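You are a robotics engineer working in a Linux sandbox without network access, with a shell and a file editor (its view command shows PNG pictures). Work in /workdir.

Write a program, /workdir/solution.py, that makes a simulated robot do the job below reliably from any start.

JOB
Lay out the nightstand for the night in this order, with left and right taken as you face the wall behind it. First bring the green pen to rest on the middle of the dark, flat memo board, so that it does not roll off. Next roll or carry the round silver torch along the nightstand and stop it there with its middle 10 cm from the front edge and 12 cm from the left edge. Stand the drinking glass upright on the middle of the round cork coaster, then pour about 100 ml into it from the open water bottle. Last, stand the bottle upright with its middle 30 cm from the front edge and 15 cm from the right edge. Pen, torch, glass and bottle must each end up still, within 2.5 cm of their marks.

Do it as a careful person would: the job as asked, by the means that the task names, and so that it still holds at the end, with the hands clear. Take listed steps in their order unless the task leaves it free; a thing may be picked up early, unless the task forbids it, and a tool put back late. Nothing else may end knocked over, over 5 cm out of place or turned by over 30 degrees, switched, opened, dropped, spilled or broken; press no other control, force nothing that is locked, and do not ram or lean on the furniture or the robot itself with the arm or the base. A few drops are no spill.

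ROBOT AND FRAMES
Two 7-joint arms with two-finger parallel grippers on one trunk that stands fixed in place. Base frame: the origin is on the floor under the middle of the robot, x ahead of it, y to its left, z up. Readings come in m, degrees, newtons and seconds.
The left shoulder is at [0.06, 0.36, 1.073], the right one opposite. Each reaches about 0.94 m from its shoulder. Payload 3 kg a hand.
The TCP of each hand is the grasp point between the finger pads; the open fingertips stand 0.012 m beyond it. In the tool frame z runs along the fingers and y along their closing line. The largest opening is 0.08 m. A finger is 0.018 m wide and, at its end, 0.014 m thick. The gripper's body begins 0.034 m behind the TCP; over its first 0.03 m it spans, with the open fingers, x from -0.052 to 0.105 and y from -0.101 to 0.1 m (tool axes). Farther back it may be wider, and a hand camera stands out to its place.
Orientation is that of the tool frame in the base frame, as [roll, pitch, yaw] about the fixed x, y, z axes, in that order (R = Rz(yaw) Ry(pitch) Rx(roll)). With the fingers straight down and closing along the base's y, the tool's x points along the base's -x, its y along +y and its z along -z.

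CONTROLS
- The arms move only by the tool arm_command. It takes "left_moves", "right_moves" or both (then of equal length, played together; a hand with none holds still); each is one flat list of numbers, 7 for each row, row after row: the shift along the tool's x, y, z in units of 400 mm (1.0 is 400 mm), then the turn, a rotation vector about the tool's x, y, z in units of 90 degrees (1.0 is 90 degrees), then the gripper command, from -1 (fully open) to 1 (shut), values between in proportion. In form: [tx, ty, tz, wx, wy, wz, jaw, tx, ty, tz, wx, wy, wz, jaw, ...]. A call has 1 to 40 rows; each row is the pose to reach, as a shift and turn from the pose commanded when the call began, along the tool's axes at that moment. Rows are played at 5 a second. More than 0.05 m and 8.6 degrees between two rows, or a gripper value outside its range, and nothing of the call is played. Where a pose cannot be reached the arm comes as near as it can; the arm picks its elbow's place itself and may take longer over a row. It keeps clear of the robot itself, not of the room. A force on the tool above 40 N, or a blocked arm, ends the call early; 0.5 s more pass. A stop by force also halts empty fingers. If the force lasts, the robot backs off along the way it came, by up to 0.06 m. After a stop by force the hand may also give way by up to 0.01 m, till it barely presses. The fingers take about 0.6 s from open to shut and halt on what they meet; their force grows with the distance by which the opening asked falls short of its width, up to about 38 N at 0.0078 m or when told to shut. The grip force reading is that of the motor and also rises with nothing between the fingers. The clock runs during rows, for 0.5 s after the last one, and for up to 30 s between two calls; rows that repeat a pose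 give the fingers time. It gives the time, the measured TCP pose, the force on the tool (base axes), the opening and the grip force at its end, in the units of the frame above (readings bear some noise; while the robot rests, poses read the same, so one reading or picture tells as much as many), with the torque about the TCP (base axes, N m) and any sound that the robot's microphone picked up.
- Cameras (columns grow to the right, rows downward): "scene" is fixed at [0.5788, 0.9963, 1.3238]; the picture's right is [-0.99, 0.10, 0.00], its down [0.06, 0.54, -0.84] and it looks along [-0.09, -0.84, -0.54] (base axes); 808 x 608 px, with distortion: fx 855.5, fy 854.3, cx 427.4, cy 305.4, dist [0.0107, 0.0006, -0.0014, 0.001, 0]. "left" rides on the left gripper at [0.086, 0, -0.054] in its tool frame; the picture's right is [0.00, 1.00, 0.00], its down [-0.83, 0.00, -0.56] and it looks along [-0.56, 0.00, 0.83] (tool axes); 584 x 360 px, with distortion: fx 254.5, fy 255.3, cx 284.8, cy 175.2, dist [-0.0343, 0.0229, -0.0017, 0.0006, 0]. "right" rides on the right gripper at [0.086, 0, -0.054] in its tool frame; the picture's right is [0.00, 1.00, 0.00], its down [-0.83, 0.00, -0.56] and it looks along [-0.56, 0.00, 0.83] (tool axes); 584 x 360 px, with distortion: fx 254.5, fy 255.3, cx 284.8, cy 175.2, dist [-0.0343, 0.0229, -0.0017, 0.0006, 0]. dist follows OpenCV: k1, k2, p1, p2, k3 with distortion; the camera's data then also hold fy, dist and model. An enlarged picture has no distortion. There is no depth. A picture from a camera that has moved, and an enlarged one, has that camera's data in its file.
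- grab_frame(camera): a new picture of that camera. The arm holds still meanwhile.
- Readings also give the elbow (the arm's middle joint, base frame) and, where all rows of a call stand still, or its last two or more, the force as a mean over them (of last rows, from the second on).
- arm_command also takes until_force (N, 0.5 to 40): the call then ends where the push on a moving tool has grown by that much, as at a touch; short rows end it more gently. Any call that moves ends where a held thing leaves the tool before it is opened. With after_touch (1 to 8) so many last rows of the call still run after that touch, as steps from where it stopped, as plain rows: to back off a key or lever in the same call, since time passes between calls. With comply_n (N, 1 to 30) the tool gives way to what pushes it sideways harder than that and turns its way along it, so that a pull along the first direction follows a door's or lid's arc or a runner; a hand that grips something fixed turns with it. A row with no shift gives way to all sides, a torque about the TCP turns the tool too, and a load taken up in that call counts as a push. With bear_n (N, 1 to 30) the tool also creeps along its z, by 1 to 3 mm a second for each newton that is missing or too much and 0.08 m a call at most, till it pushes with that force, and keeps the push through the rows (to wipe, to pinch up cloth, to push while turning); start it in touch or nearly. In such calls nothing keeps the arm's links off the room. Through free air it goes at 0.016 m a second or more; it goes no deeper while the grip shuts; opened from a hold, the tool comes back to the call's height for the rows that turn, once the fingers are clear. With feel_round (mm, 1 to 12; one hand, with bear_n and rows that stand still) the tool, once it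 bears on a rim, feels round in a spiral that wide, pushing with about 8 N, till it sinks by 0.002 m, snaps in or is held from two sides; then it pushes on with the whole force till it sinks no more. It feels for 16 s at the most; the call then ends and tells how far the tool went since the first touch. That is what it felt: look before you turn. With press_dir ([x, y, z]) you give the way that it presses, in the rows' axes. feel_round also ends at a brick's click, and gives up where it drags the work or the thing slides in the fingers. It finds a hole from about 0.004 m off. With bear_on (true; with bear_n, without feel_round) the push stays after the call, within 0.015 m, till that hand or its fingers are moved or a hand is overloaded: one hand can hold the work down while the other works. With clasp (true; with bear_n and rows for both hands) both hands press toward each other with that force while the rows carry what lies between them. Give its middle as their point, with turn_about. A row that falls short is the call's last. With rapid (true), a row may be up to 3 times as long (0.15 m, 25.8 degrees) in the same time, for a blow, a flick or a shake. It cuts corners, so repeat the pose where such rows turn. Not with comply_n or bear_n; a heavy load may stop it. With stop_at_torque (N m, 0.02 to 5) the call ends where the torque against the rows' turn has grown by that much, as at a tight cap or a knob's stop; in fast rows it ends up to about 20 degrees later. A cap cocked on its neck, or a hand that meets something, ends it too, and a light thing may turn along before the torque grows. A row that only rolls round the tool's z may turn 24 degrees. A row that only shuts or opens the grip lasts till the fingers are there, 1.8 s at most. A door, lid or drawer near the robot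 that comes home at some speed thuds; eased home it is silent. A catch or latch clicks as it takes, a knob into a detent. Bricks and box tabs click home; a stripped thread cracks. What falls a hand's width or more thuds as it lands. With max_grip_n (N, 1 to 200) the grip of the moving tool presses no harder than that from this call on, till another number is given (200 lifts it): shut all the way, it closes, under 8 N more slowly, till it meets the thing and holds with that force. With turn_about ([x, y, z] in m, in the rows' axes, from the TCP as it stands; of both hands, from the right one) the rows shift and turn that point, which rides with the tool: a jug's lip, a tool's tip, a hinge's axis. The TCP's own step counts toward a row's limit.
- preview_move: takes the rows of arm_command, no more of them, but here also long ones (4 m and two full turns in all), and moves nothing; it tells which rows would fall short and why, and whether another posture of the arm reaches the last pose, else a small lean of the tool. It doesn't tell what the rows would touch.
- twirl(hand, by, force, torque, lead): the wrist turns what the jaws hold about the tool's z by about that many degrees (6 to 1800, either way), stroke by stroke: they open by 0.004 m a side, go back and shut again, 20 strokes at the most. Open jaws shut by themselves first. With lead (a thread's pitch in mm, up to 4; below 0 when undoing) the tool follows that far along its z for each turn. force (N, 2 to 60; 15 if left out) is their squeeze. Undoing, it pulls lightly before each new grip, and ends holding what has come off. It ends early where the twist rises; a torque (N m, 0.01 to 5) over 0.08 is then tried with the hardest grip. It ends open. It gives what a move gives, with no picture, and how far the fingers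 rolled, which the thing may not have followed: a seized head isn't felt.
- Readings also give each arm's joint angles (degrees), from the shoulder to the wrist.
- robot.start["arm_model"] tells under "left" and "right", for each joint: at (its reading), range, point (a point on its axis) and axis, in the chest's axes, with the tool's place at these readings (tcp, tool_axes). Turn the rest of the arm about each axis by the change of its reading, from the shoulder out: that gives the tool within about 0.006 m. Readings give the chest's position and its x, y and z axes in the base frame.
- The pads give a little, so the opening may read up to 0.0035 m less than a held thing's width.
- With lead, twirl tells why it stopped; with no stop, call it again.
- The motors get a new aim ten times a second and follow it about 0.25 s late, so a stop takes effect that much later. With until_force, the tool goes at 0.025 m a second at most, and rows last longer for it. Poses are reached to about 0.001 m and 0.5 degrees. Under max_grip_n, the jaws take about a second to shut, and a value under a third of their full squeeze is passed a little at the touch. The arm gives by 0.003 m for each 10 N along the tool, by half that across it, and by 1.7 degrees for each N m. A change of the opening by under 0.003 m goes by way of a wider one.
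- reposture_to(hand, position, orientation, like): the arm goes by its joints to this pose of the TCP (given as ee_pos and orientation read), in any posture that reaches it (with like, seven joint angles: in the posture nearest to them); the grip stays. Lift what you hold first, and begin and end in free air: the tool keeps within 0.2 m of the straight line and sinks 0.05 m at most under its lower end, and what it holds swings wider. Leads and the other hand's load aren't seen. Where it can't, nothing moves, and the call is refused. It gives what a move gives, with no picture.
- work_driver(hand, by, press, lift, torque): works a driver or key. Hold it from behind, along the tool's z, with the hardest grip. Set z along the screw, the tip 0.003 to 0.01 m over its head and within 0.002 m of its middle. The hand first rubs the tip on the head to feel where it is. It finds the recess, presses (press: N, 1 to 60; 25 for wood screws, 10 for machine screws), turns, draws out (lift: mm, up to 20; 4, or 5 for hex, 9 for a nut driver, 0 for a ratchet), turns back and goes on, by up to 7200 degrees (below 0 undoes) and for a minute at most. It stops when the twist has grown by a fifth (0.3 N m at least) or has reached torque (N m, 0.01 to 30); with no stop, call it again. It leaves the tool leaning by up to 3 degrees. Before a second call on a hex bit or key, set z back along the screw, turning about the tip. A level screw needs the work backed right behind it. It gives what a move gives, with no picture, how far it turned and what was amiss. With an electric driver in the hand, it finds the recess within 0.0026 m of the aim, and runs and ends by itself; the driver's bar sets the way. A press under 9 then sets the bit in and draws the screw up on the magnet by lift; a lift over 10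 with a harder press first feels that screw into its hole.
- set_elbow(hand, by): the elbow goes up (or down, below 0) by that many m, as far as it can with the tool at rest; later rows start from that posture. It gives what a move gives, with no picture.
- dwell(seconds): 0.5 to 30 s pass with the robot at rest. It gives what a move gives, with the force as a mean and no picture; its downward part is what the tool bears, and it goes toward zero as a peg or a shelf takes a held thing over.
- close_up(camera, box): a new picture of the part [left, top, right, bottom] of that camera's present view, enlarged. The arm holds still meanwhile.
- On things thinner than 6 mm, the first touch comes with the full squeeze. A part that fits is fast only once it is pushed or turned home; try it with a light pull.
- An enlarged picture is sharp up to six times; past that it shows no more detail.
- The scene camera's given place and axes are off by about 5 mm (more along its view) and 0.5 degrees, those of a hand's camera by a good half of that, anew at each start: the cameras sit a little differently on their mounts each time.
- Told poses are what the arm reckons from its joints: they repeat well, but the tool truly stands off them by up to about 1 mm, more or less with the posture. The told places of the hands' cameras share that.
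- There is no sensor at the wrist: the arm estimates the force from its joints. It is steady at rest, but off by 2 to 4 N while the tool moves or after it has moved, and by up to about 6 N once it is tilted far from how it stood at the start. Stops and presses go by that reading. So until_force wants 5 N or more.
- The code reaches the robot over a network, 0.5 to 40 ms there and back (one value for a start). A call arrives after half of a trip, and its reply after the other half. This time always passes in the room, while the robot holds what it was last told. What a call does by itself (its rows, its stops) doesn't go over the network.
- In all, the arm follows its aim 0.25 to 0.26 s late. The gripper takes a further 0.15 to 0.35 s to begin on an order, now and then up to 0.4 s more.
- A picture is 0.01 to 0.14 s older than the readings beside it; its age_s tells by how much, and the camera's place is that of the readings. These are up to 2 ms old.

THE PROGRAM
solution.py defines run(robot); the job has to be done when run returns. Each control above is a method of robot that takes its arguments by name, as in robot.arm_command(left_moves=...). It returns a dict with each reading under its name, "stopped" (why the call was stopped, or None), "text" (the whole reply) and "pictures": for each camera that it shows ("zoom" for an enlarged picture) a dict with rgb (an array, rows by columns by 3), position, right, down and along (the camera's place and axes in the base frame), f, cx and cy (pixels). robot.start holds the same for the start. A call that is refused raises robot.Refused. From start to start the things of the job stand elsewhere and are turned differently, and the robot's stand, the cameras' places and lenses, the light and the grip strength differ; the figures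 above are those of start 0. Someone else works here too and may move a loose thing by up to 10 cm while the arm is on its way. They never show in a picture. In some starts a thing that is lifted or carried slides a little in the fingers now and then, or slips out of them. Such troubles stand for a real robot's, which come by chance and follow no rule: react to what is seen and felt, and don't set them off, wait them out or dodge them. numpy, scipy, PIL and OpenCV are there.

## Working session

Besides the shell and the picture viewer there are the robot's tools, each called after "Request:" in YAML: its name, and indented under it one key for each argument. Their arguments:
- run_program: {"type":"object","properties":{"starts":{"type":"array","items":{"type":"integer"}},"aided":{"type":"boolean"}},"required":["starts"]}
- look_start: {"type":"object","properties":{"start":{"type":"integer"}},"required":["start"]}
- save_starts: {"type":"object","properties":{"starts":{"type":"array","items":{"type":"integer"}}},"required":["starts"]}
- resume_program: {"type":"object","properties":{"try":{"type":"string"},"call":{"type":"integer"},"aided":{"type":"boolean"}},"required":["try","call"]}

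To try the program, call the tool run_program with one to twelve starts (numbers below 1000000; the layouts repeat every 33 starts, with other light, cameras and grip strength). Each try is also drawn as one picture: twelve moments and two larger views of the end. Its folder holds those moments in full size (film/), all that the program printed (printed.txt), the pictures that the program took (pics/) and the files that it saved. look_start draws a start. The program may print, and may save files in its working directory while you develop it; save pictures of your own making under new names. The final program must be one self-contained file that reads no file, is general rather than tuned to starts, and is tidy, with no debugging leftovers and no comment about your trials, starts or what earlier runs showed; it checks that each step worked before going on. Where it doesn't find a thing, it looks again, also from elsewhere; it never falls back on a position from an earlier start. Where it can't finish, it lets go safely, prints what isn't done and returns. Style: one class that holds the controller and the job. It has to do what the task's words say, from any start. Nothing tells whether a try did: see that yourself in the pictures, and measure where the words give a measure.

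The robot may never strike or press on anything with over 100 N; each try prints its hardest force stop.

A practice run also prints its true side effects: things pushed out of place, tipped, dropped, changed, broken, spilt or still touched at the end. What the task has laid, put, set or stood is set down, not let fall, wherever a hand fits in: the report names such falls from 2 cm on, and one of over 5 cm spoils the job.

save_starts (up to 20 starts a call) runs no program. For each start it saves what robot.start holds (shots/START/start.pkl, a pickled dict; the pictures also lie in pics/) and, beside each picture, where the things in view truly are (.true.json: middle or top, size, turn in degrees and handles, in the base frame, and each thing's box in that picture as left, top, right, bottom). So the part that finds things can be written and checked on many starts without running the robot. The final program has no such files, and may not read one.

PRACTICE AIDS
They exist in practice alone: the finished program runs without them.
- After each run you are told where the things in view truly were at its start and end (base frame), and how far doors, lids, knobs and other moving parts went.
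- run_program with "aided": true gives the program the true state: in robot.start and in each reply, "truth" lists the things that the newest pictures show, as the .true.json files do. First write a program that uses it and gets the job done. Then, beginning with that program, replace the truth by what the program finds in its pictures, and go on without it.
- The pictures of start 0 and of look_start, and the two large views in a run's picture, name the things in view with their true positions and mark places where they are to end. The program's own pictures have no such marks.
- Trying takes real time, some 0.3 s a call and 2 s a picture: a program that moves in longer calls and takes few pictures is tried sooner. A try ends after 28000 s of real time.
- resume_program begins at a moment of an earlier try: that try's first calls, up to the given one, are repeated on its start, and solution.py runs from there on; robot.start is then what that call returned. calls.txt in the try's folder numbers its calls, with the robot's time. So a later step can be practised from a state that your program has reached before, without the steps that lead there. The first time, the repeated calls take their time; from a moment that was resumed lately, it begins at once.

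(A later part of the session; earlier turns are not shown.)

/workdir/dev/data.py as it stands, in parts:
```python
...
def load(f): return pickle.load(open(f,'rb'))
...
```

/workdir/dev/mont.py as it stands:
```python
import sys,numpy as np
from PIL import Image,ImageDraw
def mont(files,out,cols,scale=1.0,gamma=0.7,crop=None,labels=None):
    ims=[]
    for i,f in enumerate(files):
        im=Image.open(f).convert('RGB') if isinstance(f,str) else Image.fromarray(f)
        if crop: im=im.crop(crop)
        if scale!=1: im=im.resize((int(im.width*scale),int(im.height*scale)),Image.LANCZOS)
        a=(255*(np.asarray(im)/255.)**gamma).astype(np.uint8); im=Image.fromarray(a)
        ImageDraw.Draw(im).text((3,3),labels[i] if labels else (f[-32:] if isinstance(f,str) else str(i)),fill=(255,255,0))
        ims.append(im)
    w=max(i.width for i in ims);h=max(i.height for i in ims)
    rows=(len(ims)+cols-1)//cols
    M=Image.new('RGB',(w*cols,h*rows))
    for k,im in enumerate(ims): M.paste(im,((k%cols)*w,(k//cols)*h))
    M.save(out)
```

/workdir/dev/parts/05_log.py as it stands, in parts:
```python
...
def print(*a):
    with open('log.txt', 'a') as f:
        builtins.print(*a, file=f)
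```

```bash
cd /workdir/dev; cat parts/42_see.py
```

```text
    # ---------------------------------------------------------------- pictures and edges

    def read_picture(self, hand, picture):
        """A picture's camera and its cues: maps that drop by one or more across a clear edge of their kind of thing."""
        rgb = picture['rgb'].astype(np.float32)
        if hand not in self.white:
            self.white[hand] = np.median(rgb[rgb.min(2) >= np.percentile(rgb.min(2), 75)], 0)    # the bedding
        red, green, blue = np.moveaxis(cv2.GaussianBlur(rgb, (0, 0), 0.7) / self.white[hand] + 0.03, -1, 0)
        cues = {'light': green / 0.3,
                'grey': np.minimum(blue / red, 0.95) / 0.3,
                'slate': np.minimum(blue / red, 1.15) * np.clip((0.95 - green) / 0.35, 0, 1) / 0.5,
                'green': np.clip(green / np.maximum(red, blue) - 1, 0, 1) / 0.25,
                'cork': np.clip(green - blue, 0, 0.35) * np.clip((red / green - 1.18) / 0.1, 0, 1) / 0.12,
                'wood': np.minimum(red / green, 2) / 0.5}
        return dict(self.read_camera(picture), hand=hand, cues=cues)

    @staticmethod
    def read_camera(picture):
        return dict(place=np.array(picture['position']), f=picture['f'], centre=np.array([picture['cx'], picture['cy']]),
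                    axes=np.array([picture['right'], picture['down'], picture['along']]))

    @staticmethod
    def mounted(view, mount):
        """A view whose camera is shifted and turned along its own axes."""
        return dict(view, place=view['place'] + mount[:3] @ view['axes'],
                    axes=Rotation.from_rotvec(mount[3:]).as_matrix() @ view['axes'])

    @staticmethod
    def project(view, points):
        """Pixels of points, and how many pixels a metre spans there."""
        local = (points - view['place']) @ view['axes'].T
        scale = view['f'] / np.maximum(local[..., 2:], 0.01)
        return local[..., :2] * scale + view['centre'], scale

    @staticmethod
    def sample(view, cue, pixels):
        return map_coordinates(view['cues'][cue], [pixels[..., 1], pixels[..., 0]], order=1, cval=np.nan)

    @staticmethod
    def lines(ends, count):
        ends = np.asarray(ends, float)
        return ends[..., :1, :] + np.diff(ends, axis=-2) * (np.arange(count)[:, None] + 0.5) / count

    def outlines(self, name, things, eye, count):
        """What the eye sees of a batch of things: for each part its cue and its curves (thing, curve, point, 3)."""
        yaws, feet = things[:, 3, None, None], things[:, None, None, :3] + [0, 0, LYING.get(name, 0)]
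        eye = self.spun(eye - feet, -yaws)
        if name == 'board':
            corners = np.array([(1, -1, 0), (1, 1, 0), (-1, 1, 0), (-1, -1, 0), (1, -1, 0)]) * np.r_[BOARD, 0] / 2
            sides = self.lines(np.stack([corners[:-1], corners[1:]], 1), count)
            hidden = ((eye - sides) * sides.mean(1, keepdims=True)).sum(-1, keepdims=True) < 0
            return [('slate', feet + self.spun(sides + hidden * [0, 0, THICKNESS[name]], yaws))]
        roll = int(name in LYING)
        x, y, height = np.moveaxis(np.roll(eye[:, 0], -roll, -1), -1, 0)
        bearing, steps, parts = np.arctan2(y, x), (np.arange(count) + 0.5) / count, []
        for cue, (places, radii), ends in PARTS[name]:
            along = places[0] + steps * (places[-1] - places[0])
            radius = np.interp(along, places, radii)
            half = np.arccos(np.clip((radius + np.gradient(radius, along) * (height - along)) / np.hypot(x, y), -1, 1))
            curves = [(along, radius, bearing + half), (along, radius, bearing - half)]
            for end, outward in np.array([(0, -1), (-1, 1)])[np.flatnonzero(ends)]:
                facing = outward * (height - places[end]) > 0
                span = np.where(facing, np.pi - half[:, [end]], half[:, [end]])
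                curves.append((places[end], radii[end], bearing + np.pi * facing + span * (2 * steps - 1)))
            local = np.stack([np.stack(np.broadcast_arrays(r * np.cos(angle), r * np.sin(angle), s), -1)
                              for s, r, angle in curves], 1)
            local[..., 1] -= SAG.get(name, 0) * (local[..., 2] - places[0])
            parts.append((cue, feet + self.spun(np.roll(local, roll, -1), yaws)))
        return parts

    def edges(self, view, curves):
        """For the points of a part's curves: pixels, outward normals, weights and pixels a metre."""
        pixels, scale = self.project(view, curves)
        normals = np.gradient(pixels, axis=-2)[..., ::-1] * (1, -1)
        lengths = np.linalg.norm(normals, axis=-1, keepdims=True) + 1e-9
        outward = (normals * (pixels - pixels.mean((-3, -2), keepdims=True))).sum((-2, -1), keepdims=True)
        return pixels, normals * np.sign(outward) / lengths, np.minimum(lengths[..., 0] * curves.shape[-2] / 12, 1), scale

    def agreement(self, sights, reach):
        """The share of the outlines (each a view, a cue and curves) that shows as an edge within reach, less the
        share that shows the wrong way round."""
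        total = weight = 0
        for view, cue, curves in sights:
            pixels, normals, weights, scale = self.edges(view, curves)
            step = normals * np.maximum(reach * scale, 1.5)
            drop = np.nan_to_num(self.sample(view, cue, pixels - step) - self.sample(view, cue, pixels + step))
            total, weight = total + (np.clip(drop, -1, 1) * weights).sum((-2, -1)), weight + weights.sum((-2, -1))
        return total / weight

    def fit(self, sights, guess, spread, reaches):
        """Refines numbers, known to within a spread, so that the outlines they give lie on the pictures' edges."""
        def misfit(change):
            gaps = [((self.project(view, curves)[0] - pixels) * normals).sum(-1).ravel()
                    for (view, _, curves), (pixels, normals) in zip(sights(guess + change * spread), targets)]
            return np.r_[np.concatenate(gaps), change]

        change = np.zeros(len(guess))
        for reach in reaches:
            targets = []
            for view, cue, curves in sights(guess + change * spread):
                pixels, normals, weights, scale = self.edges(view, curves)
                offsets = np.maximum(reach * scale, 2) * np.linspace(-1, 1, 21)
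                inner, outer = (self.sample(view, cue, pixels[..., None, :] + normals[..., None, :] * (offsets + side)[..., None])
                                for side in (-1, 1))
                drop = np.nan_to_num(inner - outer).clip(0) * np.hanning(27)[3:-3] ** 0.5
                peak = drop ** 6 + 1e-12
                found = (peak * offsets).sum(-1, keepdims=True) / peak.sum(-1, keepdims=True)
                trust = weights * np.clip(2 * drop.max(-1) - 0.3, 0, 1)
                targets.append((pixels + normals * found, normals * trust[..., None] * 0.7))
            change = least_squares(misfit, change, loss='soft_l1', f_scale=0.7, max_nfev=12, xtol=1e-3).x
        return guess + change * spread

    # ---------------------------------------------------------------- finding things

    def room_sights(self, views, origin, count):
        return [(view, cue, self.lines(edges, count) + origin[..., None, None, :]) for view in views
                for cue, edges in (('wood', TOP_EDGES), ('light', PLATE_EDGES))]

    def pad_sights(self, view, tool):
        place, turn = tool
        return [(view, 'slate', place + self.lines(np.multiply(PAD_EDGES, (1, side, 1)), 8) @ turn.T) for side in (-1, 1)]

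    def calibrate(self, views, tools):
        """Finds the nightstand and how each camera truly sits on its hand; tells how well the pictures agree."""
        def sights(numbers):
            seen = [self.mounted(view, mount) for view, mount in zip(views, numbers[2:].reshape(-1, 6))]
            return (self.room_sights(seen, np.r_[numbers[:2], 0], 20)
                    + [sight for view, tool in zip(seen, tools) for sight in self.pad_sights(view, tool)])

        shifts = np.array(list(product(np.arange(-0.011, 0.012, 0.001), repeat=3)))
        guess = []
        for view, tool in zip(views, tools):
            moved = [(view, cue, curves - (shifts @ view['axes'])[:, None, None]) for _, cue, curves in self.pad_sights(view, tool)]
            guess += [*shifts[np.argmax(self.agreement(moved, 0.001) - 300 * (shifts ** 2).sum(1))], 0, 0, 0]
        seen = [self.mounted(view, mount) for view, mount in zip(views, np.reshape(guess, (-1, 6)))]
        origins = self.origin + list(product(np.arange(-0.12, 0.121, 0.004), np.arange(-0.14, 0.141, 0.004), (0,)))
        origin = origins[self.agreement(self.room_sights(seen, origins, 10), 0.006).argmax()]
        spread = np.r_[0.02, 0.02, np.tile(np.repeat([0.004, 0.006], 3), len(views))]
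        numbers = self.fit(sights, np.r_[origin[:2], guess], spread, (0.008, 0.004, 0.002, 0.002))
        self.origin = np.r_[numbers[:2], 0]
        self.mounts.update(zip([view['hand'] for view in views], numbers[2:].reshape(-1, 6)))
        return self.agreement(sights(numbers), 0.002)

    def resting(self, name, places):
        """Things at these places (x, y, yaw), each with its foot on what lies there."""
        things = np.insert(np.reshape(places, (-1, 3)).astype(float), 2, TOP, 1)
        for support in set(THICKNESS) & set(self.things) - {name} if name not in THICKNESS else ():
            things[self.overhang(support, things[:, :3]) < 0, 2] = self.top(support)
        return things

    def sights(self, name, things, views, count):
        return [(view, *part) for view in views for part in self.outlines(name, things, view['place'], count)]

    def refine(self, name, thing, views, spread=0.01):
        """A thing's pose fitted to the pictures, and how well they agree with it."""
        def sights(place):
            return self.sights(name, np.insert(place, 2, thing[2])[None], views, 12)

        place = self.fit(sights, thing[[0, 1, 3]], np.array([spread, spread, 5]), (0.005, 0.003, 0.002))
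        return np.insert(place, 2, thing[2]), self.agreement(sights(place), 0.002)[0]

    def search(self, name, views, spots, yaws):
        """The pose of a thing, near one of these spots and yaws, that the pictures agree with best, and how well."""
        if name not in LYING and name != 'board':
            yaws = [0]
        else:
            cue, marks = ('slate', [(0.03, 0, 0), (-0.03, 0, 0)]) if name == 'board' else (PARTS[name][0][0], [(0, 0, LYING[name])])
            middles = self.resting(name, np.c_[spots, np.zeros(len(spots))])[:, None, :3] + marks
            shown = sum(np.nan_to_num(self.sample(view, cue, self.project(view, middles)[0])).sum(1) for view in views)
            spots = spots[np.argsort(-shown)[:1500]]
        things = self.resting(name, [(*spot, yaw) for spot in spots for yaw in yaws])
        scores = np.concatenate([self.agreement(self.sights(name, things[k:k + 4000], views, 5), 0.004)
                                 for k in range(0, len(things), 4000)])
        found = []
        for _ in range(3):
            thing = things[scores.argmax()]
            found.append(self.refine(name, thing, views))
            scores[(np.linalg.norm(things - thing, axis=1) < 40) & (np.linalg.norm((things - thing)[:, :2], axis=1) < 0.015)] = -1
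        return sorted(found, key=lambda pair: -pair[1])
```

```bash
cd /workdir/dev; cat parts/45_pour.py parts/46_pourtest.py parts/50_job.py parts/60_collect.py parts/05_log.py; cat build.sh buildlog.sh dry.sh
```

```text
    # ---------------------------------------------------------------- pouring

    def pour_poses(self, heading, skew, tilts):
        """Hand poses that tip the held bottle over the glass; skew is the pour's way from straight ahead."""
        name, grasp = self.held
        tilts, way = np.asarray(tilts, float), heading + 180 + skew
        along = np.interp(tilts, (0, 20, 40, 55, 90), (-0.072, -0.05, -0.025, -0.012, -0.012))
        above = np.interp(tilts, (0, 20, 40, 55, 65, 78, 90), (0.102, 0.102, 0.078, 0.05, 0.037, 0.024, 0.02))
        lips = self.things['glass'][:3] + self.spun(np.c_[along, 0 * along, PROFILES['glass'][0][-1] + above], way)
        height, radius = (values[-1] for values in PROFILES['bottle'])
        lip = self.spun(self.things[name][:3] - grasp[:3], heading - grasp[3]) + self.spun([radius, 0, height], way)
        upright = np.r_[0, 0, 0, heading, grasp[4:]]
        poses = np.tile(upright, (len(tilts), 1))
        poses[:, 5:] = tilts[:, None] * self.spun([0, 1, 0], 180 + skew)[:2]
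        poses[:, :3] = lips - self.rotation(poses) @ (lip @ self.rotation(upright))
        return poses

    def lookout(self):
        """The left hand's pose for seeing the water rise in the glass."""
        glass = self.things['glass']
        back = max(0.04, glass[0] - self.origin[0] - 0.15)
        return np.array([glass[0] - back, glass[1] + 0.29, 0.775, np.degrees(np.arctan2(-0.29, back)), 0, 0, 0])

    def plan_pour(self, hand):
        """The way to beside the glass, and a heading and skew that pour clear of it and in the other hand's sight."""
        ways = np.array(list(product(np.arange(138, 235, 12), (-50, -35, -20, 0, 20, 35, 50, 65, 80))))
        tails = np.array([self.pour_poses(*way, np.arange(0, 87, 8.6)) for way in ways])
        bodies = self.loaded_bodies(hand)
        gap = np.min([self.clearance(tails, spheres, self.obstacles({'bottle'})).min(1) for spheres, _ in bodies], 0)
        foot, eye = self.things['glass'][:3] + (0, 0, 0.03), self.lookout()[:3] + self.rotation(self.lookout()) @ (0.086, 0, -0.054)
        sight = (eye - foot) / np.linalg.norm(eye - foot)

        def off_sight(points):
            along = np.maximum((points - foot) @ sight, 0.04)
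            return np.linalg.norm(points - foot - along[..., None] * sight, axis=-1) - 0.025

        ease, arm = self.trace(hand, self.sampled(np.insert(tails, 0, self.pose[hand], 1), 0.06, 9))
        view = np.minimum(self.clearance(tails[:, -3:], bodies[0][0], [off_sight]).min(1),
                          (off_sight(arm[:, -3:, :, :3]) - arm[:, -3:, :, 3]).min((1, 2)))
        costs = (self.tightness(gap) + self.strain(ease - 3) + ((ways[:, 0] - self.pose[hand][3]) / 60) ** 2
                 + np.interp(view, (-0.02, 0.015), (6, 0)))
        plan = self.plan_carry(hand, tails[:, 0], costs, tails)
        if plan: print('  pour plan', ways[plan[1]].tolist(), 'gap %.3f ease %.0f v%.0f' % (gap[plan[1]], ease[plan[1]], view[plan[1]] * 1000))  # DEV
        return plan and (plan[0], ways[plan[1]])

    def pour(self, hand):
        plan = self.plan_pour(hand)
        if plan is None or not self.carry(hand, 'body', plan[0]):
            return
        self.travel('left', self.lookout())
        tilting = self.pour_poses(*plan[1], np.arange(0, 87, 8.6))[None]
        if self.best_of(hand, tilting, np.zeros(1), self.loaded_bodies(hand)[:1], least=0)[1] is None:
            print('  pour plan FARLOOK')
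            self.withdraw('left')
        self.move(hand, self.pour_poses(*plan[1], np.arange(0, 81, 4)), step=0.015, turn=5)
        self.move(hand, self.pour_poses(*plan[1], np.arange(80, -1, -4)), step=0.015, turn=5)
        self.withdraw('left')
        self.poured = 100

    # ---------------------------------------------------------------- pouring

    def pour_poses(self, heading, skew, tilts):
        """Hand poses that tip the held bottle over the glass; skew is the pour's way from straight ahead."""
        name, grasp = self.held
        tilts, way = np.asarray(tilts, float), heading + 180 + skew
        along = np.interp(tilts, (0, 20, 40, 55, 90), (-0.072, -0.05, -0.025, -0.012, -0.012))
        above = np.interp(tilts, (0, 20, 40, 55, 65, 78, 90), (0.102, 0.102, 0.078, 0.05, 0.037, 0.024, 0.02))
        lips = self.things['glass'][:3] + self.spun(np.c_[along, 0 * along, PROFILES['glass'][0][-1] + above], way)
        height, radius = (values[-1] for values in PROFILES['bottle'])
        lip = self.spun(self.things[name][:3] - grasp[:3], heading - grasp[3]) + self.spun([radius, 0, height], way)
        upright = np.r_[0, 0, 0, heading, grasp[4:]]
        poses = np.tile(upright, (len(tilts), 1))
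        poses[:, 5:] = tilts[:, None] * self.spun([0, 1, 0], 180 + skew)[:2]
        poses[:, :3] = lips - self.rotation(poses) @ (lip @ self.rotation(upright))
        return poses

    def lookout(self):
        """The left hand's pose for seeing the water rise in the glass."""
        glass = self.things['glass']
        back = max(0.04, glass[0] - self.origin[0] - 0.15)
        return np.array([glass[0] - back, glass[1] + 0.29, 0.775, np.degrees(np.arctan2(-0.29, back)), 0, 0, 0])

    def plan_pour(self, hand):
        """The way to beside the glass, and a heading and skew that pour clear of it and in the other hand's sight."""
        ways = np.array(list(product(np.arange(138, 235, 12), (-50, -35, -20, 0, 20, 35, 50, 65, 80))))
        tails = np.array([self.pour_poses(*way, np.arange(0, 87, 8.6)) for way in ways])
        bodies = self.loaded_bodies(hand)
        gap = np.min([self.clearance(tails, spheres, self.obstacles({'bottle'})).min(1) for spheres, _ in bodies], 0)
        foot, eye = self.things['glass'][:3] + (0, 0, 0.03), self.lookout()[:3] + self.rotation(self.lookout()) @ (0.086, 0, -0.054)
        sight = (eye - foot) / np.linalg.norm(eye - foot)

        def off_sight(points):
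            along = np.maximum((points - foot) @ sight, 0.04)
            return np.linalg.norm(points - foot - along[..., None] * sight, axis=-1) - 0.025

        ease, arm = self.trace(hand, self.sampled(np.insert(tails, 0, self.pose[hand], 1), 0.06, 9))
        view = np.minimum(self.clearance(tails[:, -3:], bodies[0][0], [off_sight]).min(1),
                          (off_sight(arm[:, -3:, :, :3]) - arm[:, -3:, :, 3]).min((1, 2)))
        costs = (self.tightness(gap) + self.strain(ease - 3) + ((ways[:, 0] - self.pose[hand][3]) / 60) ** 2
                 + np.interp(view, (-0.02, 0.015), (6, 0)))
        plan = self.plan_carry(hand, tails[:, 0], costs, tails)
        if plan: print('  pour plan', ways[plan[1]].tolist(), 'gap %.3f ease %.0f v%.0f' % (gap[plan[1]], ease[plan[1]], view[plan[1]] * 1000))  # DEV
        return plan and (plan[0], ways[plan[1]])

    def pour(self, hand):
        plan = self.plan_pour(hand)
        if plan is None or not self.carry(hand, 'body', plan[0]):
            return
        self.snap('right', 'ring')
        self.travel('left', self.lookout())
        tilting = self.pour_poses(*plan[1], np.arange(0, 87, 8.6))[None]
        if self.best_of(hand, tilting, np.zeros(1), self.loaded_bodies(hand)[:1], least=0)[1] is None:
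            print('  pour plan FARLOOK')
            self.withdraw('left')
        self.snap('left', 'lookout')
        glass = self.things['glass']
        box = self.box_round('left', self.surface('glass', glass), 0.15)
        tilt = 0
        for goal in (50, 74, 79, 82.5):
            self.move(hand, self.pour_poses(*plan[1], np.linspace(tilt, goal, 2 + int(goal - tilt) // 4)[1:]), step=0.01, turn=4 if goal < 60 else 1)
            tilt = goal
            if tilt > 50: self.state = self.robot.dwell(seconds=2)
            self.snap('left', f'pour{tilt:.0f}', box)
            if tilt in (50, 79): self.snap('right', f'ring{tilt}')
        self.move(hand, self.pour_poses(*plan[1], np.linspace(tilt, 0, 21)[1:]), step=0.015, turn=5)
        self.snap('left', 'pourend', box)
        self.withdraw('left')
        self.poured = 100

    # ---------------------------------------------------------------- the job

    def miss(self, name):
        return np.linalg.norm((self.things[name][:3] - self.mark(name))[:2])

    def reach(self, name, aim):
        """Brings a hand before a thing, looking again until thing and plan agree."""
        plan = self.plan_fetch(name, HANDS, aim)
        if not plan:
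            return None
        hand = plan[0]
        for _ in range(4):
            if not self.move(hand, plan[3]):
                break
            self.look_closely(hand, name)
            plan = self.plan_fetch(name, [hand], aim)
            if not plan:
                break
            change = np.abs(plan[4][0] - self.pose[hand])
            if change[:3].max() < 0.02 and change[3:].max() < 13:
                return plan
        self.withdraw(hand)
        return None

    def go_in(self, hand, opening, entry):
        """Goes down round a thing with the fingers open; tells whether nothing was in the way."""
        self.move(hand, entry[0])
        self.set_jaws(hand, opening)
        return self.move(hand, entry[1], step=0.015) and self.move(hand, entry[2], step=0.005, until_force=8)

    def take(self, hand, name, kind):
        self.set_jaws(hand, 0, max_grip_n=HOLDS[kind][0])
        print('  grip', name, self.state[hand + '_gripper_width'], self.state[hand + '_grasp_force'])  # DEV
        if self.holds(hand, kind):
            self.held = name, self.pose[hand]
        return self.held is not None

    def let_go(self, hand, opening):
        self.set_jaws(hand, opening)
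        self.held = None
        self.move(hand, self.way_in(self.pose[hand])[1::-1], step=0.012)
        self.opening[hand] = WIDE

    def set_down(self, hand, kind, place):
        """Lowers the held thing until it touches; tells whether it did so about where it should."""
        for _ in range(3):
            self.move(hand, self.shifted(place, (0, 0, -0.004)), step=0.002, until_force=6)
            if self.pose[hand][2] < place[2] + 0.004:
                self.move(hand, self.shifted(self.pose[hand], (0, 0, 0.0015)), max_grip_n=HOLDS[kind][0])
                print('  eased', self.state[hand + '_contact_force'], np.round(self.measured(hand)[0] - place[:3], 4))  # DEV
                return True
        return False

    def carry(self, hand, kind, way):
        return self.move(hand, way[1], step=0.005) and self.move(hand, way[2:], step=0.014, turn=5) and self.holds(hand, kind)

    def deliver(self, hand, grip, purpose):
        """Carries the held thing to its target, looks whether that is still there, and sets it down."""
        name, grasp = self.held
        place = grasp
        for _ in range(4):
            places, costs = self.placings(name, grasp[None], grip, purpose)
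            plan = self.plan_carry(hand, places[0], costs[0], self.way_in(places[0])[:, ::-2])
            if plan is None:
                break
            place = places[0, plan[1]]
            if not self.carry(hand, grip[0], plan[0]):
                break
            mark = self.mark(name)
            self.look_closely(hand, RESTS_ON.get(name, name))
            if np.linalg.norm(self.mark(name) - mark) < 0.004:
                break
        if self.holds(hand, grip[0]):
            self.set_down(hand, grip[0], np.r_[self.pose[hand][:2], place[2], self.pose[hand][3:]])
        self.things[name] = self.foot(hand)

    def handle(self, name, aim):
        """One go at a thing: fetch it, pour from it if that is due, set it down and clear the hand."""
        plan = self.reach(name, aim)
        if not plan:
            return False
        hand, grip, purpose, _, entry = plan
        if self.go_in(hand, grip[1], entry):
            if purpose == 'drag':
                places, costs = self.placings(name, entry[2:], grip, purpose)
                self.move(hand, places[0, costs.argmin()], step=0.004, until_force=10)
            elif self.take(hand, name, grip[0]):
                if (aim, purpose) == ('pour', 'mark'):
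                    self.pour(hand)
                self.deliver(hand, grip, purpose)
        self.let_go(hand, grip[1])
        self.withdraw(hand)
        return True

    def next_step(self):
        for name in ('pen', 'torch', 'glass'):
            if self.miss(name) > 0.012:
                return name
        if self.poured < POUR_ML - 15:
            return 'pour'
        return 'bottle' if self.miss('bottle') > 0.012 else None

    def run(self):
        self.find_nightstand()
        for _ in range(12):
            self.survey()
            step = self.next_step()
            print(f"t={self.state['time_s']:.0f} next: {step}")
            if step is None:
                return
            name, aim = ('bottle', 'pour') if step == 'pour' else (step, 'mark')
            if not self.handle(name, aim):
                others = [other for other in ('torch', 'glass', 'bottle') if other != name and self.miss(other) > 0.012]
                if not others or not self.handle(min(others, key=lambda other: np.linalg.norm(self.things[other][:2] - self.things[name][:2])), 'aside'):
                    return


def run(robot):
    NightstandJob(robot).run()

class Collect(NightstandJob):
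    def run(self):
        whole = [0, 0, 584, 360]
        self.absorb(self.robot.start)
        true, self.origin = self.origin, np.array([0.38, 0.0, 0.0])
        for hand in HANDS:
            self.move(hand, self.watch(hand))
        for hand in HANDS:
            self.snap(hand, 'first', whole)
        for hand in HANDS:
            self.move(hand, self.watch(hand))
        self.survey()
        for name in ('pen', 'torch', 'glass', 'bottle'):
            plan = self.plan_fetch(name, HANDS, 'pour' if name == 'bottle' else 'mark')
            if plan:
                self.move(plan[0], plan[3])
                self.snap(plan[0], 'near_' + name, whole)
                self.withdraw(plan[0])


def run(robot):
    Collect(robot).run()
import builtins


def print(*a):
    with open('log.txt', 'a') as f:
        builtins.print(*a, file=f)


#!/bin/sh
# usage: build.sh out [see-part] [pour-part]
cd /workdir/dev/parts
cat 00_head.py 10_geom.py 20_plan.py 30_ctrl.py ${2:-40_see.py} ${3:-45_pour.py} 50_job.py > $1
#!/bin/sh
/workdir/dev/build.sh /workdir/solution.py "$@"
cat /workdir/dev/parts/05_log.py >> /workdir/solution.py
cd /workdir/dev; ./build.sh /workdir/dev/job_dry.py 40_see.py ${POUR:-45_pour.py}; export OMP_NUM_THREADS=1 OPENBLAS_NUM_THREADS=1
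a=(); b=(); i=0; for n in "$@"; do if [ $((i%2)) = 0 ]; then a+=($n); else b+=($n); fi; i=$((i+1)); done
python3 fake.py ${a[@]} > d1.txt 2>&1 & python3 fake.py ${b[@]} > d2.txt 2>&1; wait
cat d1.txt d2.txt | python3 digest.py | sort -n
```

```bash
cd /workdir/dev; cat pt.py; echo ------; cat data.py; echo -----; cat fake.py; echo ------; cat digest.py; ls; ls ../runs
```

```text
"""offline perception harness"""
import os,sys,time,importlib,subprocess
from data import *; from base import rpy
subprocess.run(['/workdir/dev/build.sh',f'/tmp/job_see{os.getpid()}.py','42_see.py']); sys.path.insert(0,'/tmp')
J=importlib.import_module(f'job_see{os.getpid()}'); os.remove(f'/tmp/job_see{os.getpid()}.py')
np.set_printoptions(precision=1,suppress=True,linewidth=170)
class R0: start=load('/workdir/shots/0/start.pkl')
def job(): return J.NightstandJob(R0)
def tool(d): h=d['camera']; return np.array(d['state'][h+'_ee_pos']),rpy(d['state'][h+'_orientation'])
def undist(d):
    import cv2
    p=d['pic']
    if p.get('dist') is None: return p
    K=np.array([[p['f'],0,p['cx']],[0,p['fy'],p['cy']],[0,0,1]]);K2=K.copy();K2[1,1]=p['f']
    return dict(p,rgb=cv2.undistort(p['rgb'],K,np.array(p['dist']),None,K2),dist=None)
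def files(run,pat): return sorted(glob.glob(f'{run}/p*_{pat}*.pkl'))
def view(j,d,mount=True):
    v=j.read_picture(d['camera'],undist(d)); return j.mounted(v,j.mounts[d['camera']]) if mount else v
def calibrated(run):
    j=job(); ds=[load(f) for f in files(run,'first')]
    q=j.calibrate([view(j,d,False) for d in ds],[tool(d) for d in ds]); return j,q,ds
def draw(j,sights,rgbs,scale=2):
    import cv2
    out={}
    for v,cue,curves in sights:
        k=v['hand']
        if k not in out: out[k]=cv2.resize((255*(rgbs[k]/255.)**0.7).astype(np.uint8),None,fx=scale,fy=scale,interpolation=cv2.INTER_CUBIC)
        for p in j.project(v,curves)[0].reshape(-1,2):
            if np.abs(p).max()<3000: cv2.circle(out[k],tuple(np.round((p+.5)*scale-.5).astype(int).tolist()),1,(0,255,255),-1)
    return list(out.values())
RUNS=sorted(glob.glob('/workdir/runs/008*')+glob.glob('/workdir/runs/009*'))
------
import pickle,glob,numpy as np
NM={'pen':'pen','torch':'torch','memo board':'board','coaster':'coaster','tumbler':'glass','water bottle':'bottle'}
def load(f): return pickle.load(open(f,'rb'))
def true_things(T):
    th={};o=None
    for t in T or []:
        p=t.get('centre',t.get('top'))
        if t['name']=='nightstand top': o=np.array([p[0]-0.2,p[1]-0.0014,0])
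        n=NM.get(t['name'])
        if n:
            yaw={'pen':t['yaw']+180,'torch':t['yaw']+180,'board':t['yaw']}.get(n,0)
            th[n]=np.array([p[0],p[1],max(t['foot_top_z'][0],0.55),(yaw+180)%360-180.])
    return o,th
-----
import numpy as np,pickle,sys,time,importlib
from scipy.spatial.transform import Rotation as Rot
from kin import Chain
from summ import truth
NM={'pen':'pen','torch':'torch','memo board':'board','coaster':'coaster','tumbler':'glass','water bottle':'bottle'}
def world_of(T):
    n=T['nightstand top'];c=n.get('centre',n.get('top'));o=np.array([c[0]-0.2,c[1]-0.0014,0])
    th={}
    for k,v in NM.items():
        if k in T:
            t=T[k];p=t.get('centre',t.get('top'))
            th[v]=np.array([p[0],p[1],max(t['foot_top_z'][0],0.55),(t['yaw']+(360 if v in('pen','torch') else 180))%360-180 if v in('pen','torch','board') else 0.])
    return o,th
class Fake:
    class Refused(Exception): pass
    def __init__(s,n,jig=None):
        s.start=pickle.load(open(f'/workdir/shots/{n}/start.pkl','rb'))
        s.ch={h:Chain(s.start['arm_model'][h],np.array(s.start['chest position'])) for h in('left','right')}
        s.q={h:np.radians(s.start[h+'_joint angles'])[None] for h in s.ch}
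        s.cmd={h:(np.array(s.start[h+'_ee_pos']),Rot.from_euler('xyz',s.start[h+'_orientation'],degrees=True).as_matrix()) for h in s.ch}
        s.w={h:0.08 for h in s.ch}; s.o,s.th=world_of(truth(n)); s.held=None; s.t=0; s.minease=99; s.calls=0
    def world(s): return s.o.copy(),{k:v.copy() for k,v in s.th.items()}
    def reply(s,stopped=None):
        r={'stopped':stopped,'time_s':s.t}
        for h in s.ch:
            p,R,_,_=s.ch[h].fk(s.q[h])
            r.update({h+'_ee_pos':p[0].tolist(),h+'_orientation':Rot.from_matrix(R[0]).as_euler('xyz',degrees=True).tolist(),h+'_joint angles':np.degrees(s.q[h][0]).tolist(),h+'_gripper_width':s.w[h],h+'_grasp_force':0,h+'_contact_force':0})
        return r
    def arm_command(s,left_moves=None,right_moves=None,**kw):
        h='left' if left_moves else 'right'; rows=np.reshape(left_moves or right_moves,(-1,7)); assert len(rows)<=40
        d=np.diff(np.r_[np.zeros((1,7)),rows],axis=0); assert np.linalg.norm(d[:,:3],axis=1).max()*0.4<0.05,'row too long'
        Rs=Rot.from_rotvec(np.r_[np.zeros((1,3)),rows[:,3:6]]*np.pi/2); assert np.degrees((Rs[:-1].inv()*Rs[1:]).magnitude()).max()<8.6,'turn too big'
        p0,R0=s.cmd[h]; s.t+=0.5; s.calls+=1; stopped=None
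        for row in rows:
            p=p0+R0@row[:3]*0.4; R=R0@Rot.from_rotvec(row[3:6]*np.pi/2).as_matrix(); s.t+=0.2
            pp,RR=s.cmd[h]
            s.q[h]=s.ch[h].step(s.q[h],p[None],R[None]); s.cmd[h]=(p,R)
            s.minease=min(s.minease,np.degrees(np.minimum(s.q[h][0]-s.ch[h].lim[:,0],s.ch[h].lim[:,1]-s.q[h][0]).min()))
            w=(1-row[6])*0.04
            if s.held and s.held[0]==h:
                if w>0: s.th[s.held[1]][2]=s.support(s.th[s.held[1]]); s.held=None; s.w[h]=w; continue
                _,n,rel,ax=s.held; a=R@ax; s.th[n]=np.r_[p+R@rel,np.degrees(np.arctan2(a[1],a[0]))]
                if 'until_force' in kw and s.th[n][2]<=s.support(s.th[n]): stopped='force'; break
            elif w<=0:
                n=min(('pen','torch','glass','bottle'),key=lambda n:np.linalg.norm(s.th[n][:3]+[0,0,{'glass':0.08,'bottle':0.13}.get(n,0.01)]-p))
                y=np.radians(s.th[n][3]); s.held=(h,n,R.T@(s.th[n][:3]-p),R.T@[np.cos(y),np.sin(y),0])
                s.w[h]={'pen':0.009,'torch':0.03,'glass':0.003,'bottle':0.055 if p[2]<0.68 else 0.028}[n]
            else:
                s.w[h]=w
                if (abs(w-0.044)<1e-4 or abs(w-0.033)<1e-4) and p[2]<0.575 and pp[2]<0.575: s.th['pen'][:2]+=(p-pp)[:2]*0.9
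        return s.reply(stopped)
    def support(s,t):
        if np.linalg.norm(t[:2]-s.th['coaster'][:2])<0.05: return 0.556
        if np.linalg.norm(t[:2]-s.th['board'][:2])<0.055: return 0.557
        return 0.55
if __name__=='__main__':
    J=importlib.import_module('job_dry')
    for n in map(int,sys.argv[1:]):
        t=time.process_time(); f=Fake(n); j=J.NightstandJob(f); print('=== start',n); j.run()
        print('  END',n,j.next_step(),'sim %.0f cpu %.0f calls %d minease %.0f'%(f.t,time.process_time()-t,f.calls,f.minease))
------
import sys,re
out='';last=None
for l in sys.stdin:
    l=l.strip()
    if l.startswith('==='): out='%2s'%l.split()[-1]; last=None
    elif l.startswith('plan'):
        m=re.match(r"plan (\w+): (\(.*\)) cost ([\d.]+) pose (.*)",l); p=eval(m[4]); h,g,pu=eval(m[2])
        last=f" | {m[1][:3]} {h[0].upper()} {g[0] if m[1]=='bottle' else ''}{'n' if g[1] in(0.018,0.042) else ''}{' '+pu if pu!='mark' else ''} {m[3]} h{p[3]:.0f} p{p[4]:.0f}"
    elif l.startswith(('grip','home')) and last: out+=last; last=None
    elif l.startswith('carry'):
        m=re.match(r"carry \w+: cost ([\d.]+) rise ([\d.]+)",l); out+=f" c{float(m[1]):.0f}"+(f"^{float(m[2])*1000:.0f}" if m[2]!='0.011' else '')
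    elif l.startswith('pour plan'): out+=' P'+re.sub(r'np.int64|[() ]','',l[9:]).replace('gap0.0','g').replace('ease','e')
    elif l.startswith('END'): print(re.sub(' +',' ',out)[:330],'>',' '.join(l.split()[2:7]))
    elif 'Error' in l or 'File' in l: print(l)
__pycache__
base.py
build.sh
buildlog.sh
bundle.py
carve.npz
carve.py
col.py
d1.txt
d2.txt
data.py
dbg.py
digest.py
dry.sh
fake.py
job_dry.py
kin.py
m1.png
m2.png
mont.py
mounts.pkl
mounts0.pkl
mounts1.pkl
parts
pourcalc.py
pt.py
rect.py
summ.py
t1.py
t2.py
t3.py
t4.py
t5.py
t6.py
t7.py
unwrap.py
003_start2
004_start2
005_start8
006_start26
007_start10
008_start41
008_start51
008_start57
008_start64
009_start100
009_start101
009_start102
009_start103
009_start104
009_start105
009_start106
009_start107
009_start108
009_start109
009_start99
```

```bash
cd /workdir/dev; for f in t4.py t5.py t6.py t7.py; do echo "#### $f"; cat $f; done
```

```text
#### t4.py
from pt import *
import pickle
out={}
for run in RUNS[int(sys.argv[1])::2]:
    j,q,ds0=calibrated(run)
    ds=[load(f) for f in files(run,'survey')[:2]+files(run,'near')]
    res={}
    for h in('left','right'):
        dd=[d for d in ds if d['camera']==h]; vs=[view(j,d,False) for d in dd]
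        def sights(m):
            S=[]
            for d,v in zip(dd,vs):
                v=j.mounted(v,m); T=true_things(d['truth'])[1]
                names=('board','coaster','pen','bottle','glass') if d['tag']=='survey' else set([d['tag'][5:],'coaster'])-{'torch'}
                for n in names:
                    if n in T: S+=j.sights(n,T[n][None],[v],12)
            return S
        g=np.r_[j.mounts[h][:3],0,0,0]
        m=j.fit(sights,g,np.repeat([0.004,0.006],3),(0.008,0.005,0.003,0.002,0.002)); res[h]=(m,len(dd)-1)
        print(run[-4:],h[0],len(dd)-1,'%.2f'%j.agreement(sights(m),0.002)[0],np.r_[m[:3]*1000,np.degrees(m[3:])*10],np.r_[j.mounts[h][:3]*1000,np.degrees(j.mounts[h][3:])*10],flush=True)
    out[run]=res
pickle.dump(out,open(f'mounts{sys.argv[1]}.pkl','wb'))
#### t5.py
from pt import *
from itertools import product
from mont import mont
M=load('mounts.pkl')
def err(n,t,T):
    e=(t-T); per=180 if n=='board' else 360
    return np.r_[e[:2]*1000,(e[3]+per/2)%per-per/2 if n in('pen','torch','board') else 0]
for run in RUNS[int(sys.argv[1])::2]:
    j,q,ds=calibrated(run); j.origin=ds[-1]['origin']; j.mounts={h:M[run,h] for h in j.mounts}
    F=files(run,'survey')
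    for k in range(0,len(F),2):
        ds=[load(f) for f in F[k:k+2]]; vs=[view(j,d) for d in ds]; T=ds[-1]['things']
        spots=j.origin[:2]+list(product(np.arange(0,0.4,0.004),np.arange(-0.275,0.276,0.004)))
        out=run[-3:];t=time.time()
        for n in ('board','coaster','pen','torch','bottle','glass'):
            r=j.search(n,vs,spots,np.arange(0,180 if n=='board' else 360,7.5)); j.things[n]=r[0][0]
            e=err(n,r[0][0],T[n]); other=max([q for x,q in r if np.abs(err(n,x,r[0][0])).max()>10]+[0])
            out+='|%s %.0f %.0f %.0f %.0f/%.0f'%(n[:2],*e,r[0][1]*100,other*100)
        print(out.replace('-0 ','0 '),flush=True)
#### t6.py
from pt import *
from itertools import product
M=load('mounts.pkl')
def err(n,t,T):
    e=(t-T); per=180 if n=='board' else 360
    return np.r_[e[:2]*1000,(e[3]+per/2)%per-per/2 if n in('pen','torch','board') else 0]
rng=np.random.default_rng(0)
for run in RUNS[int(sys.argv[1])::2]:
    j,q,ds=calibrated(run); j.origin=ds[-1]['origin']; j.mounts={h:M[run,h] for h in j.mounts}
    out=run[-3:]
    for f in files(run,'near')+files(run,'over_board')+files(run,'over_coaster'):
        d=load(f); vs=[view(j,d)]; j.things=d['things']; n=d['tag'][5:]; T=j.things[n]
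        grid=np.array(list(product(np.arange(-0.04,0.041,0.004),repeat=2))); yaws=T[3]+np.arange(-30,31,7.5)
        r=j.search(n,vs,T[:2]+grid+0.0017,yaws+2); a=rng.uniform(0,6.28)
        w=j.search(n,vs,T[:2]+grid+0.09*np.array([np.cos(a),np.sin(a)]),yaws)
        out+='|%s %.0f %.0f %.0f %.0f/%.0f'%(n[:3],*err(n,r[0][0],T),r[0][1]*100,w[0][1]*100)
    print(out.replace('-0 ','0 '),flush=True)
#### t7.py
from pt import *
import cv2
from PIL import Image,ImageDraw
M=load('mounts.pkl')
hs=np.arange(0.008,0.075,0.00025)
W=Image.new('RGB',(1900,1300),'white');D=ImageDraw.Draw(W)
for a,run in enumerate(RUNS[:4]):
    j,q,ds=calibrated(run); j.mounts={h:M[run,h] for h in j.mounts}
    for b,f in enumerate(files(run,'pour')):
        d=load(f); v=view(j,d); j.things=d['things']
        if b==0: g,q=j.refine('glass',j.things['glass'],[v]); print((g-j.things['glass'])*1000,q)
        rgb=cv2.GaussianBlur(d['pic']['rgb'].astype(np.float32),(0,0),0.7)/j.white['left']+0.03
        v['cues']['bg']=rgb[...,2]/rgb[...,1]; v['cues']['gr']=rgb[...,1]/rgb[...,0]; v['cues']['l']=rgb[...,1]
        e=v['place']-g[:3]; a0=np.degrees(np.arctan2(e[1],e[0]))
        x0,y0=b*380,a*325
        for t in range(10,75,10): D.line([x0+(t-8)*5.5,y0,x0+(t-8)*5.5,y0+300],fill=(220,220,220)); D.text((x0+(t-8)*5.5,y0+300),str(t),fill='black')
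        for side,cue,col,off in((0,'bg','blue',80),(180,'gr','green',160),(180,'l','red',240)):
            P=g[:3]+j.spun(np.c_[0.032+0.0485*hs,0*hs,hs][:,None],a0+side+np.linspace(-50,50,60))
            s=j.sample(v,cue,j.project(v,P)[0]); dr=(s[:-8]-s[8:]).mean(1)
            D.line([(x0+(h-0.008)*5500,y0+off-k*900) for h,k in zip(hs[4:-4],dr)],fill=col,width=2)
        D.text((x0+5,y0),f[-28:],fill='black')
W.save('m1.png')
```

View /workdir/start0/pics/000_scene.png

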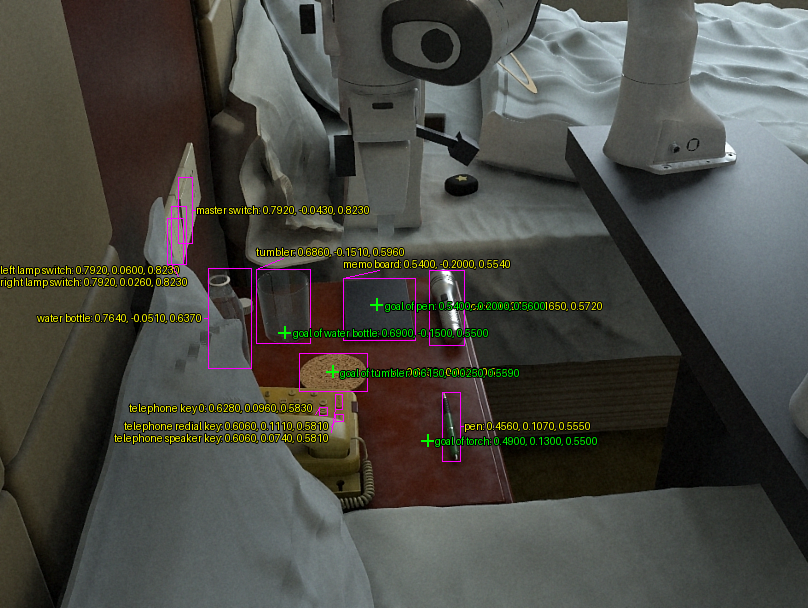

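```bash
cd /workdir/dev; grep -h -n "MOVED\|stop\|eased\|grip" ../runs/008_start57/log.txt | head -30; cat ../runs/008_start57/calls.txt | sed -n 1,40p | cut -c1-200; python3 - <<'E'
import pickle,glob
s=set()
for f in glob.glob('/workdir/shots/*/start.pkl'):
    d=pickle.load(open(f,'rb')); p=d['pictures']['left']; s.add((p['rgb'].shape,round(p['f']),round(p['cx'])))
print(sorted(s))
E
```

```text
4:  grip pen 0.008 28.3
6:  stop right stopped in row 9 (right hand): the held thing left the tool [ 0.0106  0.2476 -0.0004] [1.4, -2.4, -0.4]
8:  MOVED pen [-0.001, 0.048, -0.018, 0.0] tilt 0
12:  grip pen 0.0088 26.8
14:  stop right stopped in row 8 (right hand): TOUCH [0.0008 0.0003 0.0046] [1.0, 0.0, 0.3]
15:  eased [0.1, 0.4, -0.6] [ 0.0007 -0.0001  0.0017]
20:  grip torch 0.0283 39.0
22:  stop right stopped in row 12 (right hand): TOUCH [0.0005 0.0002 0.0041] [-0.3, -0.9, -1.5]
23:  eased [-0.8, -1.0, -3.7] [-0.0002  0.      0.0019]
28:  grip glass 0.0038 39.3
30:  stop right stopped in row 6 (right hand): TOUCH [ 0.0003 -0.      0.0114] [2.1, -1.2, -1.1]
31:  stop right stopped in row 4 (right hand): TOUCH [ 0.0009 -0.0001  0.0106] [1.2, -0.9, -1.7]
32:  stop right stopped in row 3 (right hand): TOUCH [0.0003 0.0004 0.0108] [0.5, -1.9, -1.0]
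34:  MOVED glass [0.004, -0.002, -0.007, -15.0] tilt 0
38:  grip bottle 0.0542 38.9
43:  stop right stopped in row 19 (right hand): TOUCH [ 0.0012 -0.0011  0.003 ] [-1.4, -1.9, -0.4]
44:  eased [-2.1, -2.7, -3.9] [ 0.0004 -0.0012  0.0002]
1 1.4 s arm_command
2 2.9 s arm_command
3 2.9 s grab_frame
4 2.9 s grab_frame
5 3.8 s arm_command
6 4.8 s arm_command
7 4.8 s close_up
8 4.8 s close_up
9 10.6 s arm_command
10 11.3 s arm_command
11 11.3 s grab_frame
12 13.0 s arm_command
13 14.7 s arm_command
14 16.2 s arm_command
15 18.0 s arm_command
16 19.7 s arm_command
17 21.5 s arm_command
18 23.8 s arm_command
19 25.1 s arm_command
20 27.4 s arm_command
21 30.5 s arm_command
22 31.2 s arm_command
23 31.2 s close_up
24 31.2 s close_up
25 41.0 s arm_command
26 41.0 s grab_frame
27 45.8 s arm_command
28 47.3 s arm_command
29 49.0 s arm_command
30 50.7 s arm_command
31 52.5 s arm_command
32 57.4 s arm_command
33 57.4 s grab_frame
34 57.4 s close_up
35 59.6 s arm_command
36 60.4 s arm_command
37 61.9 s arm_command
38 64.0 s arm_command
39 67.9 s arm_command
40 68.6 s arm_command
[((360, 584, 3), 254, 285)]
```

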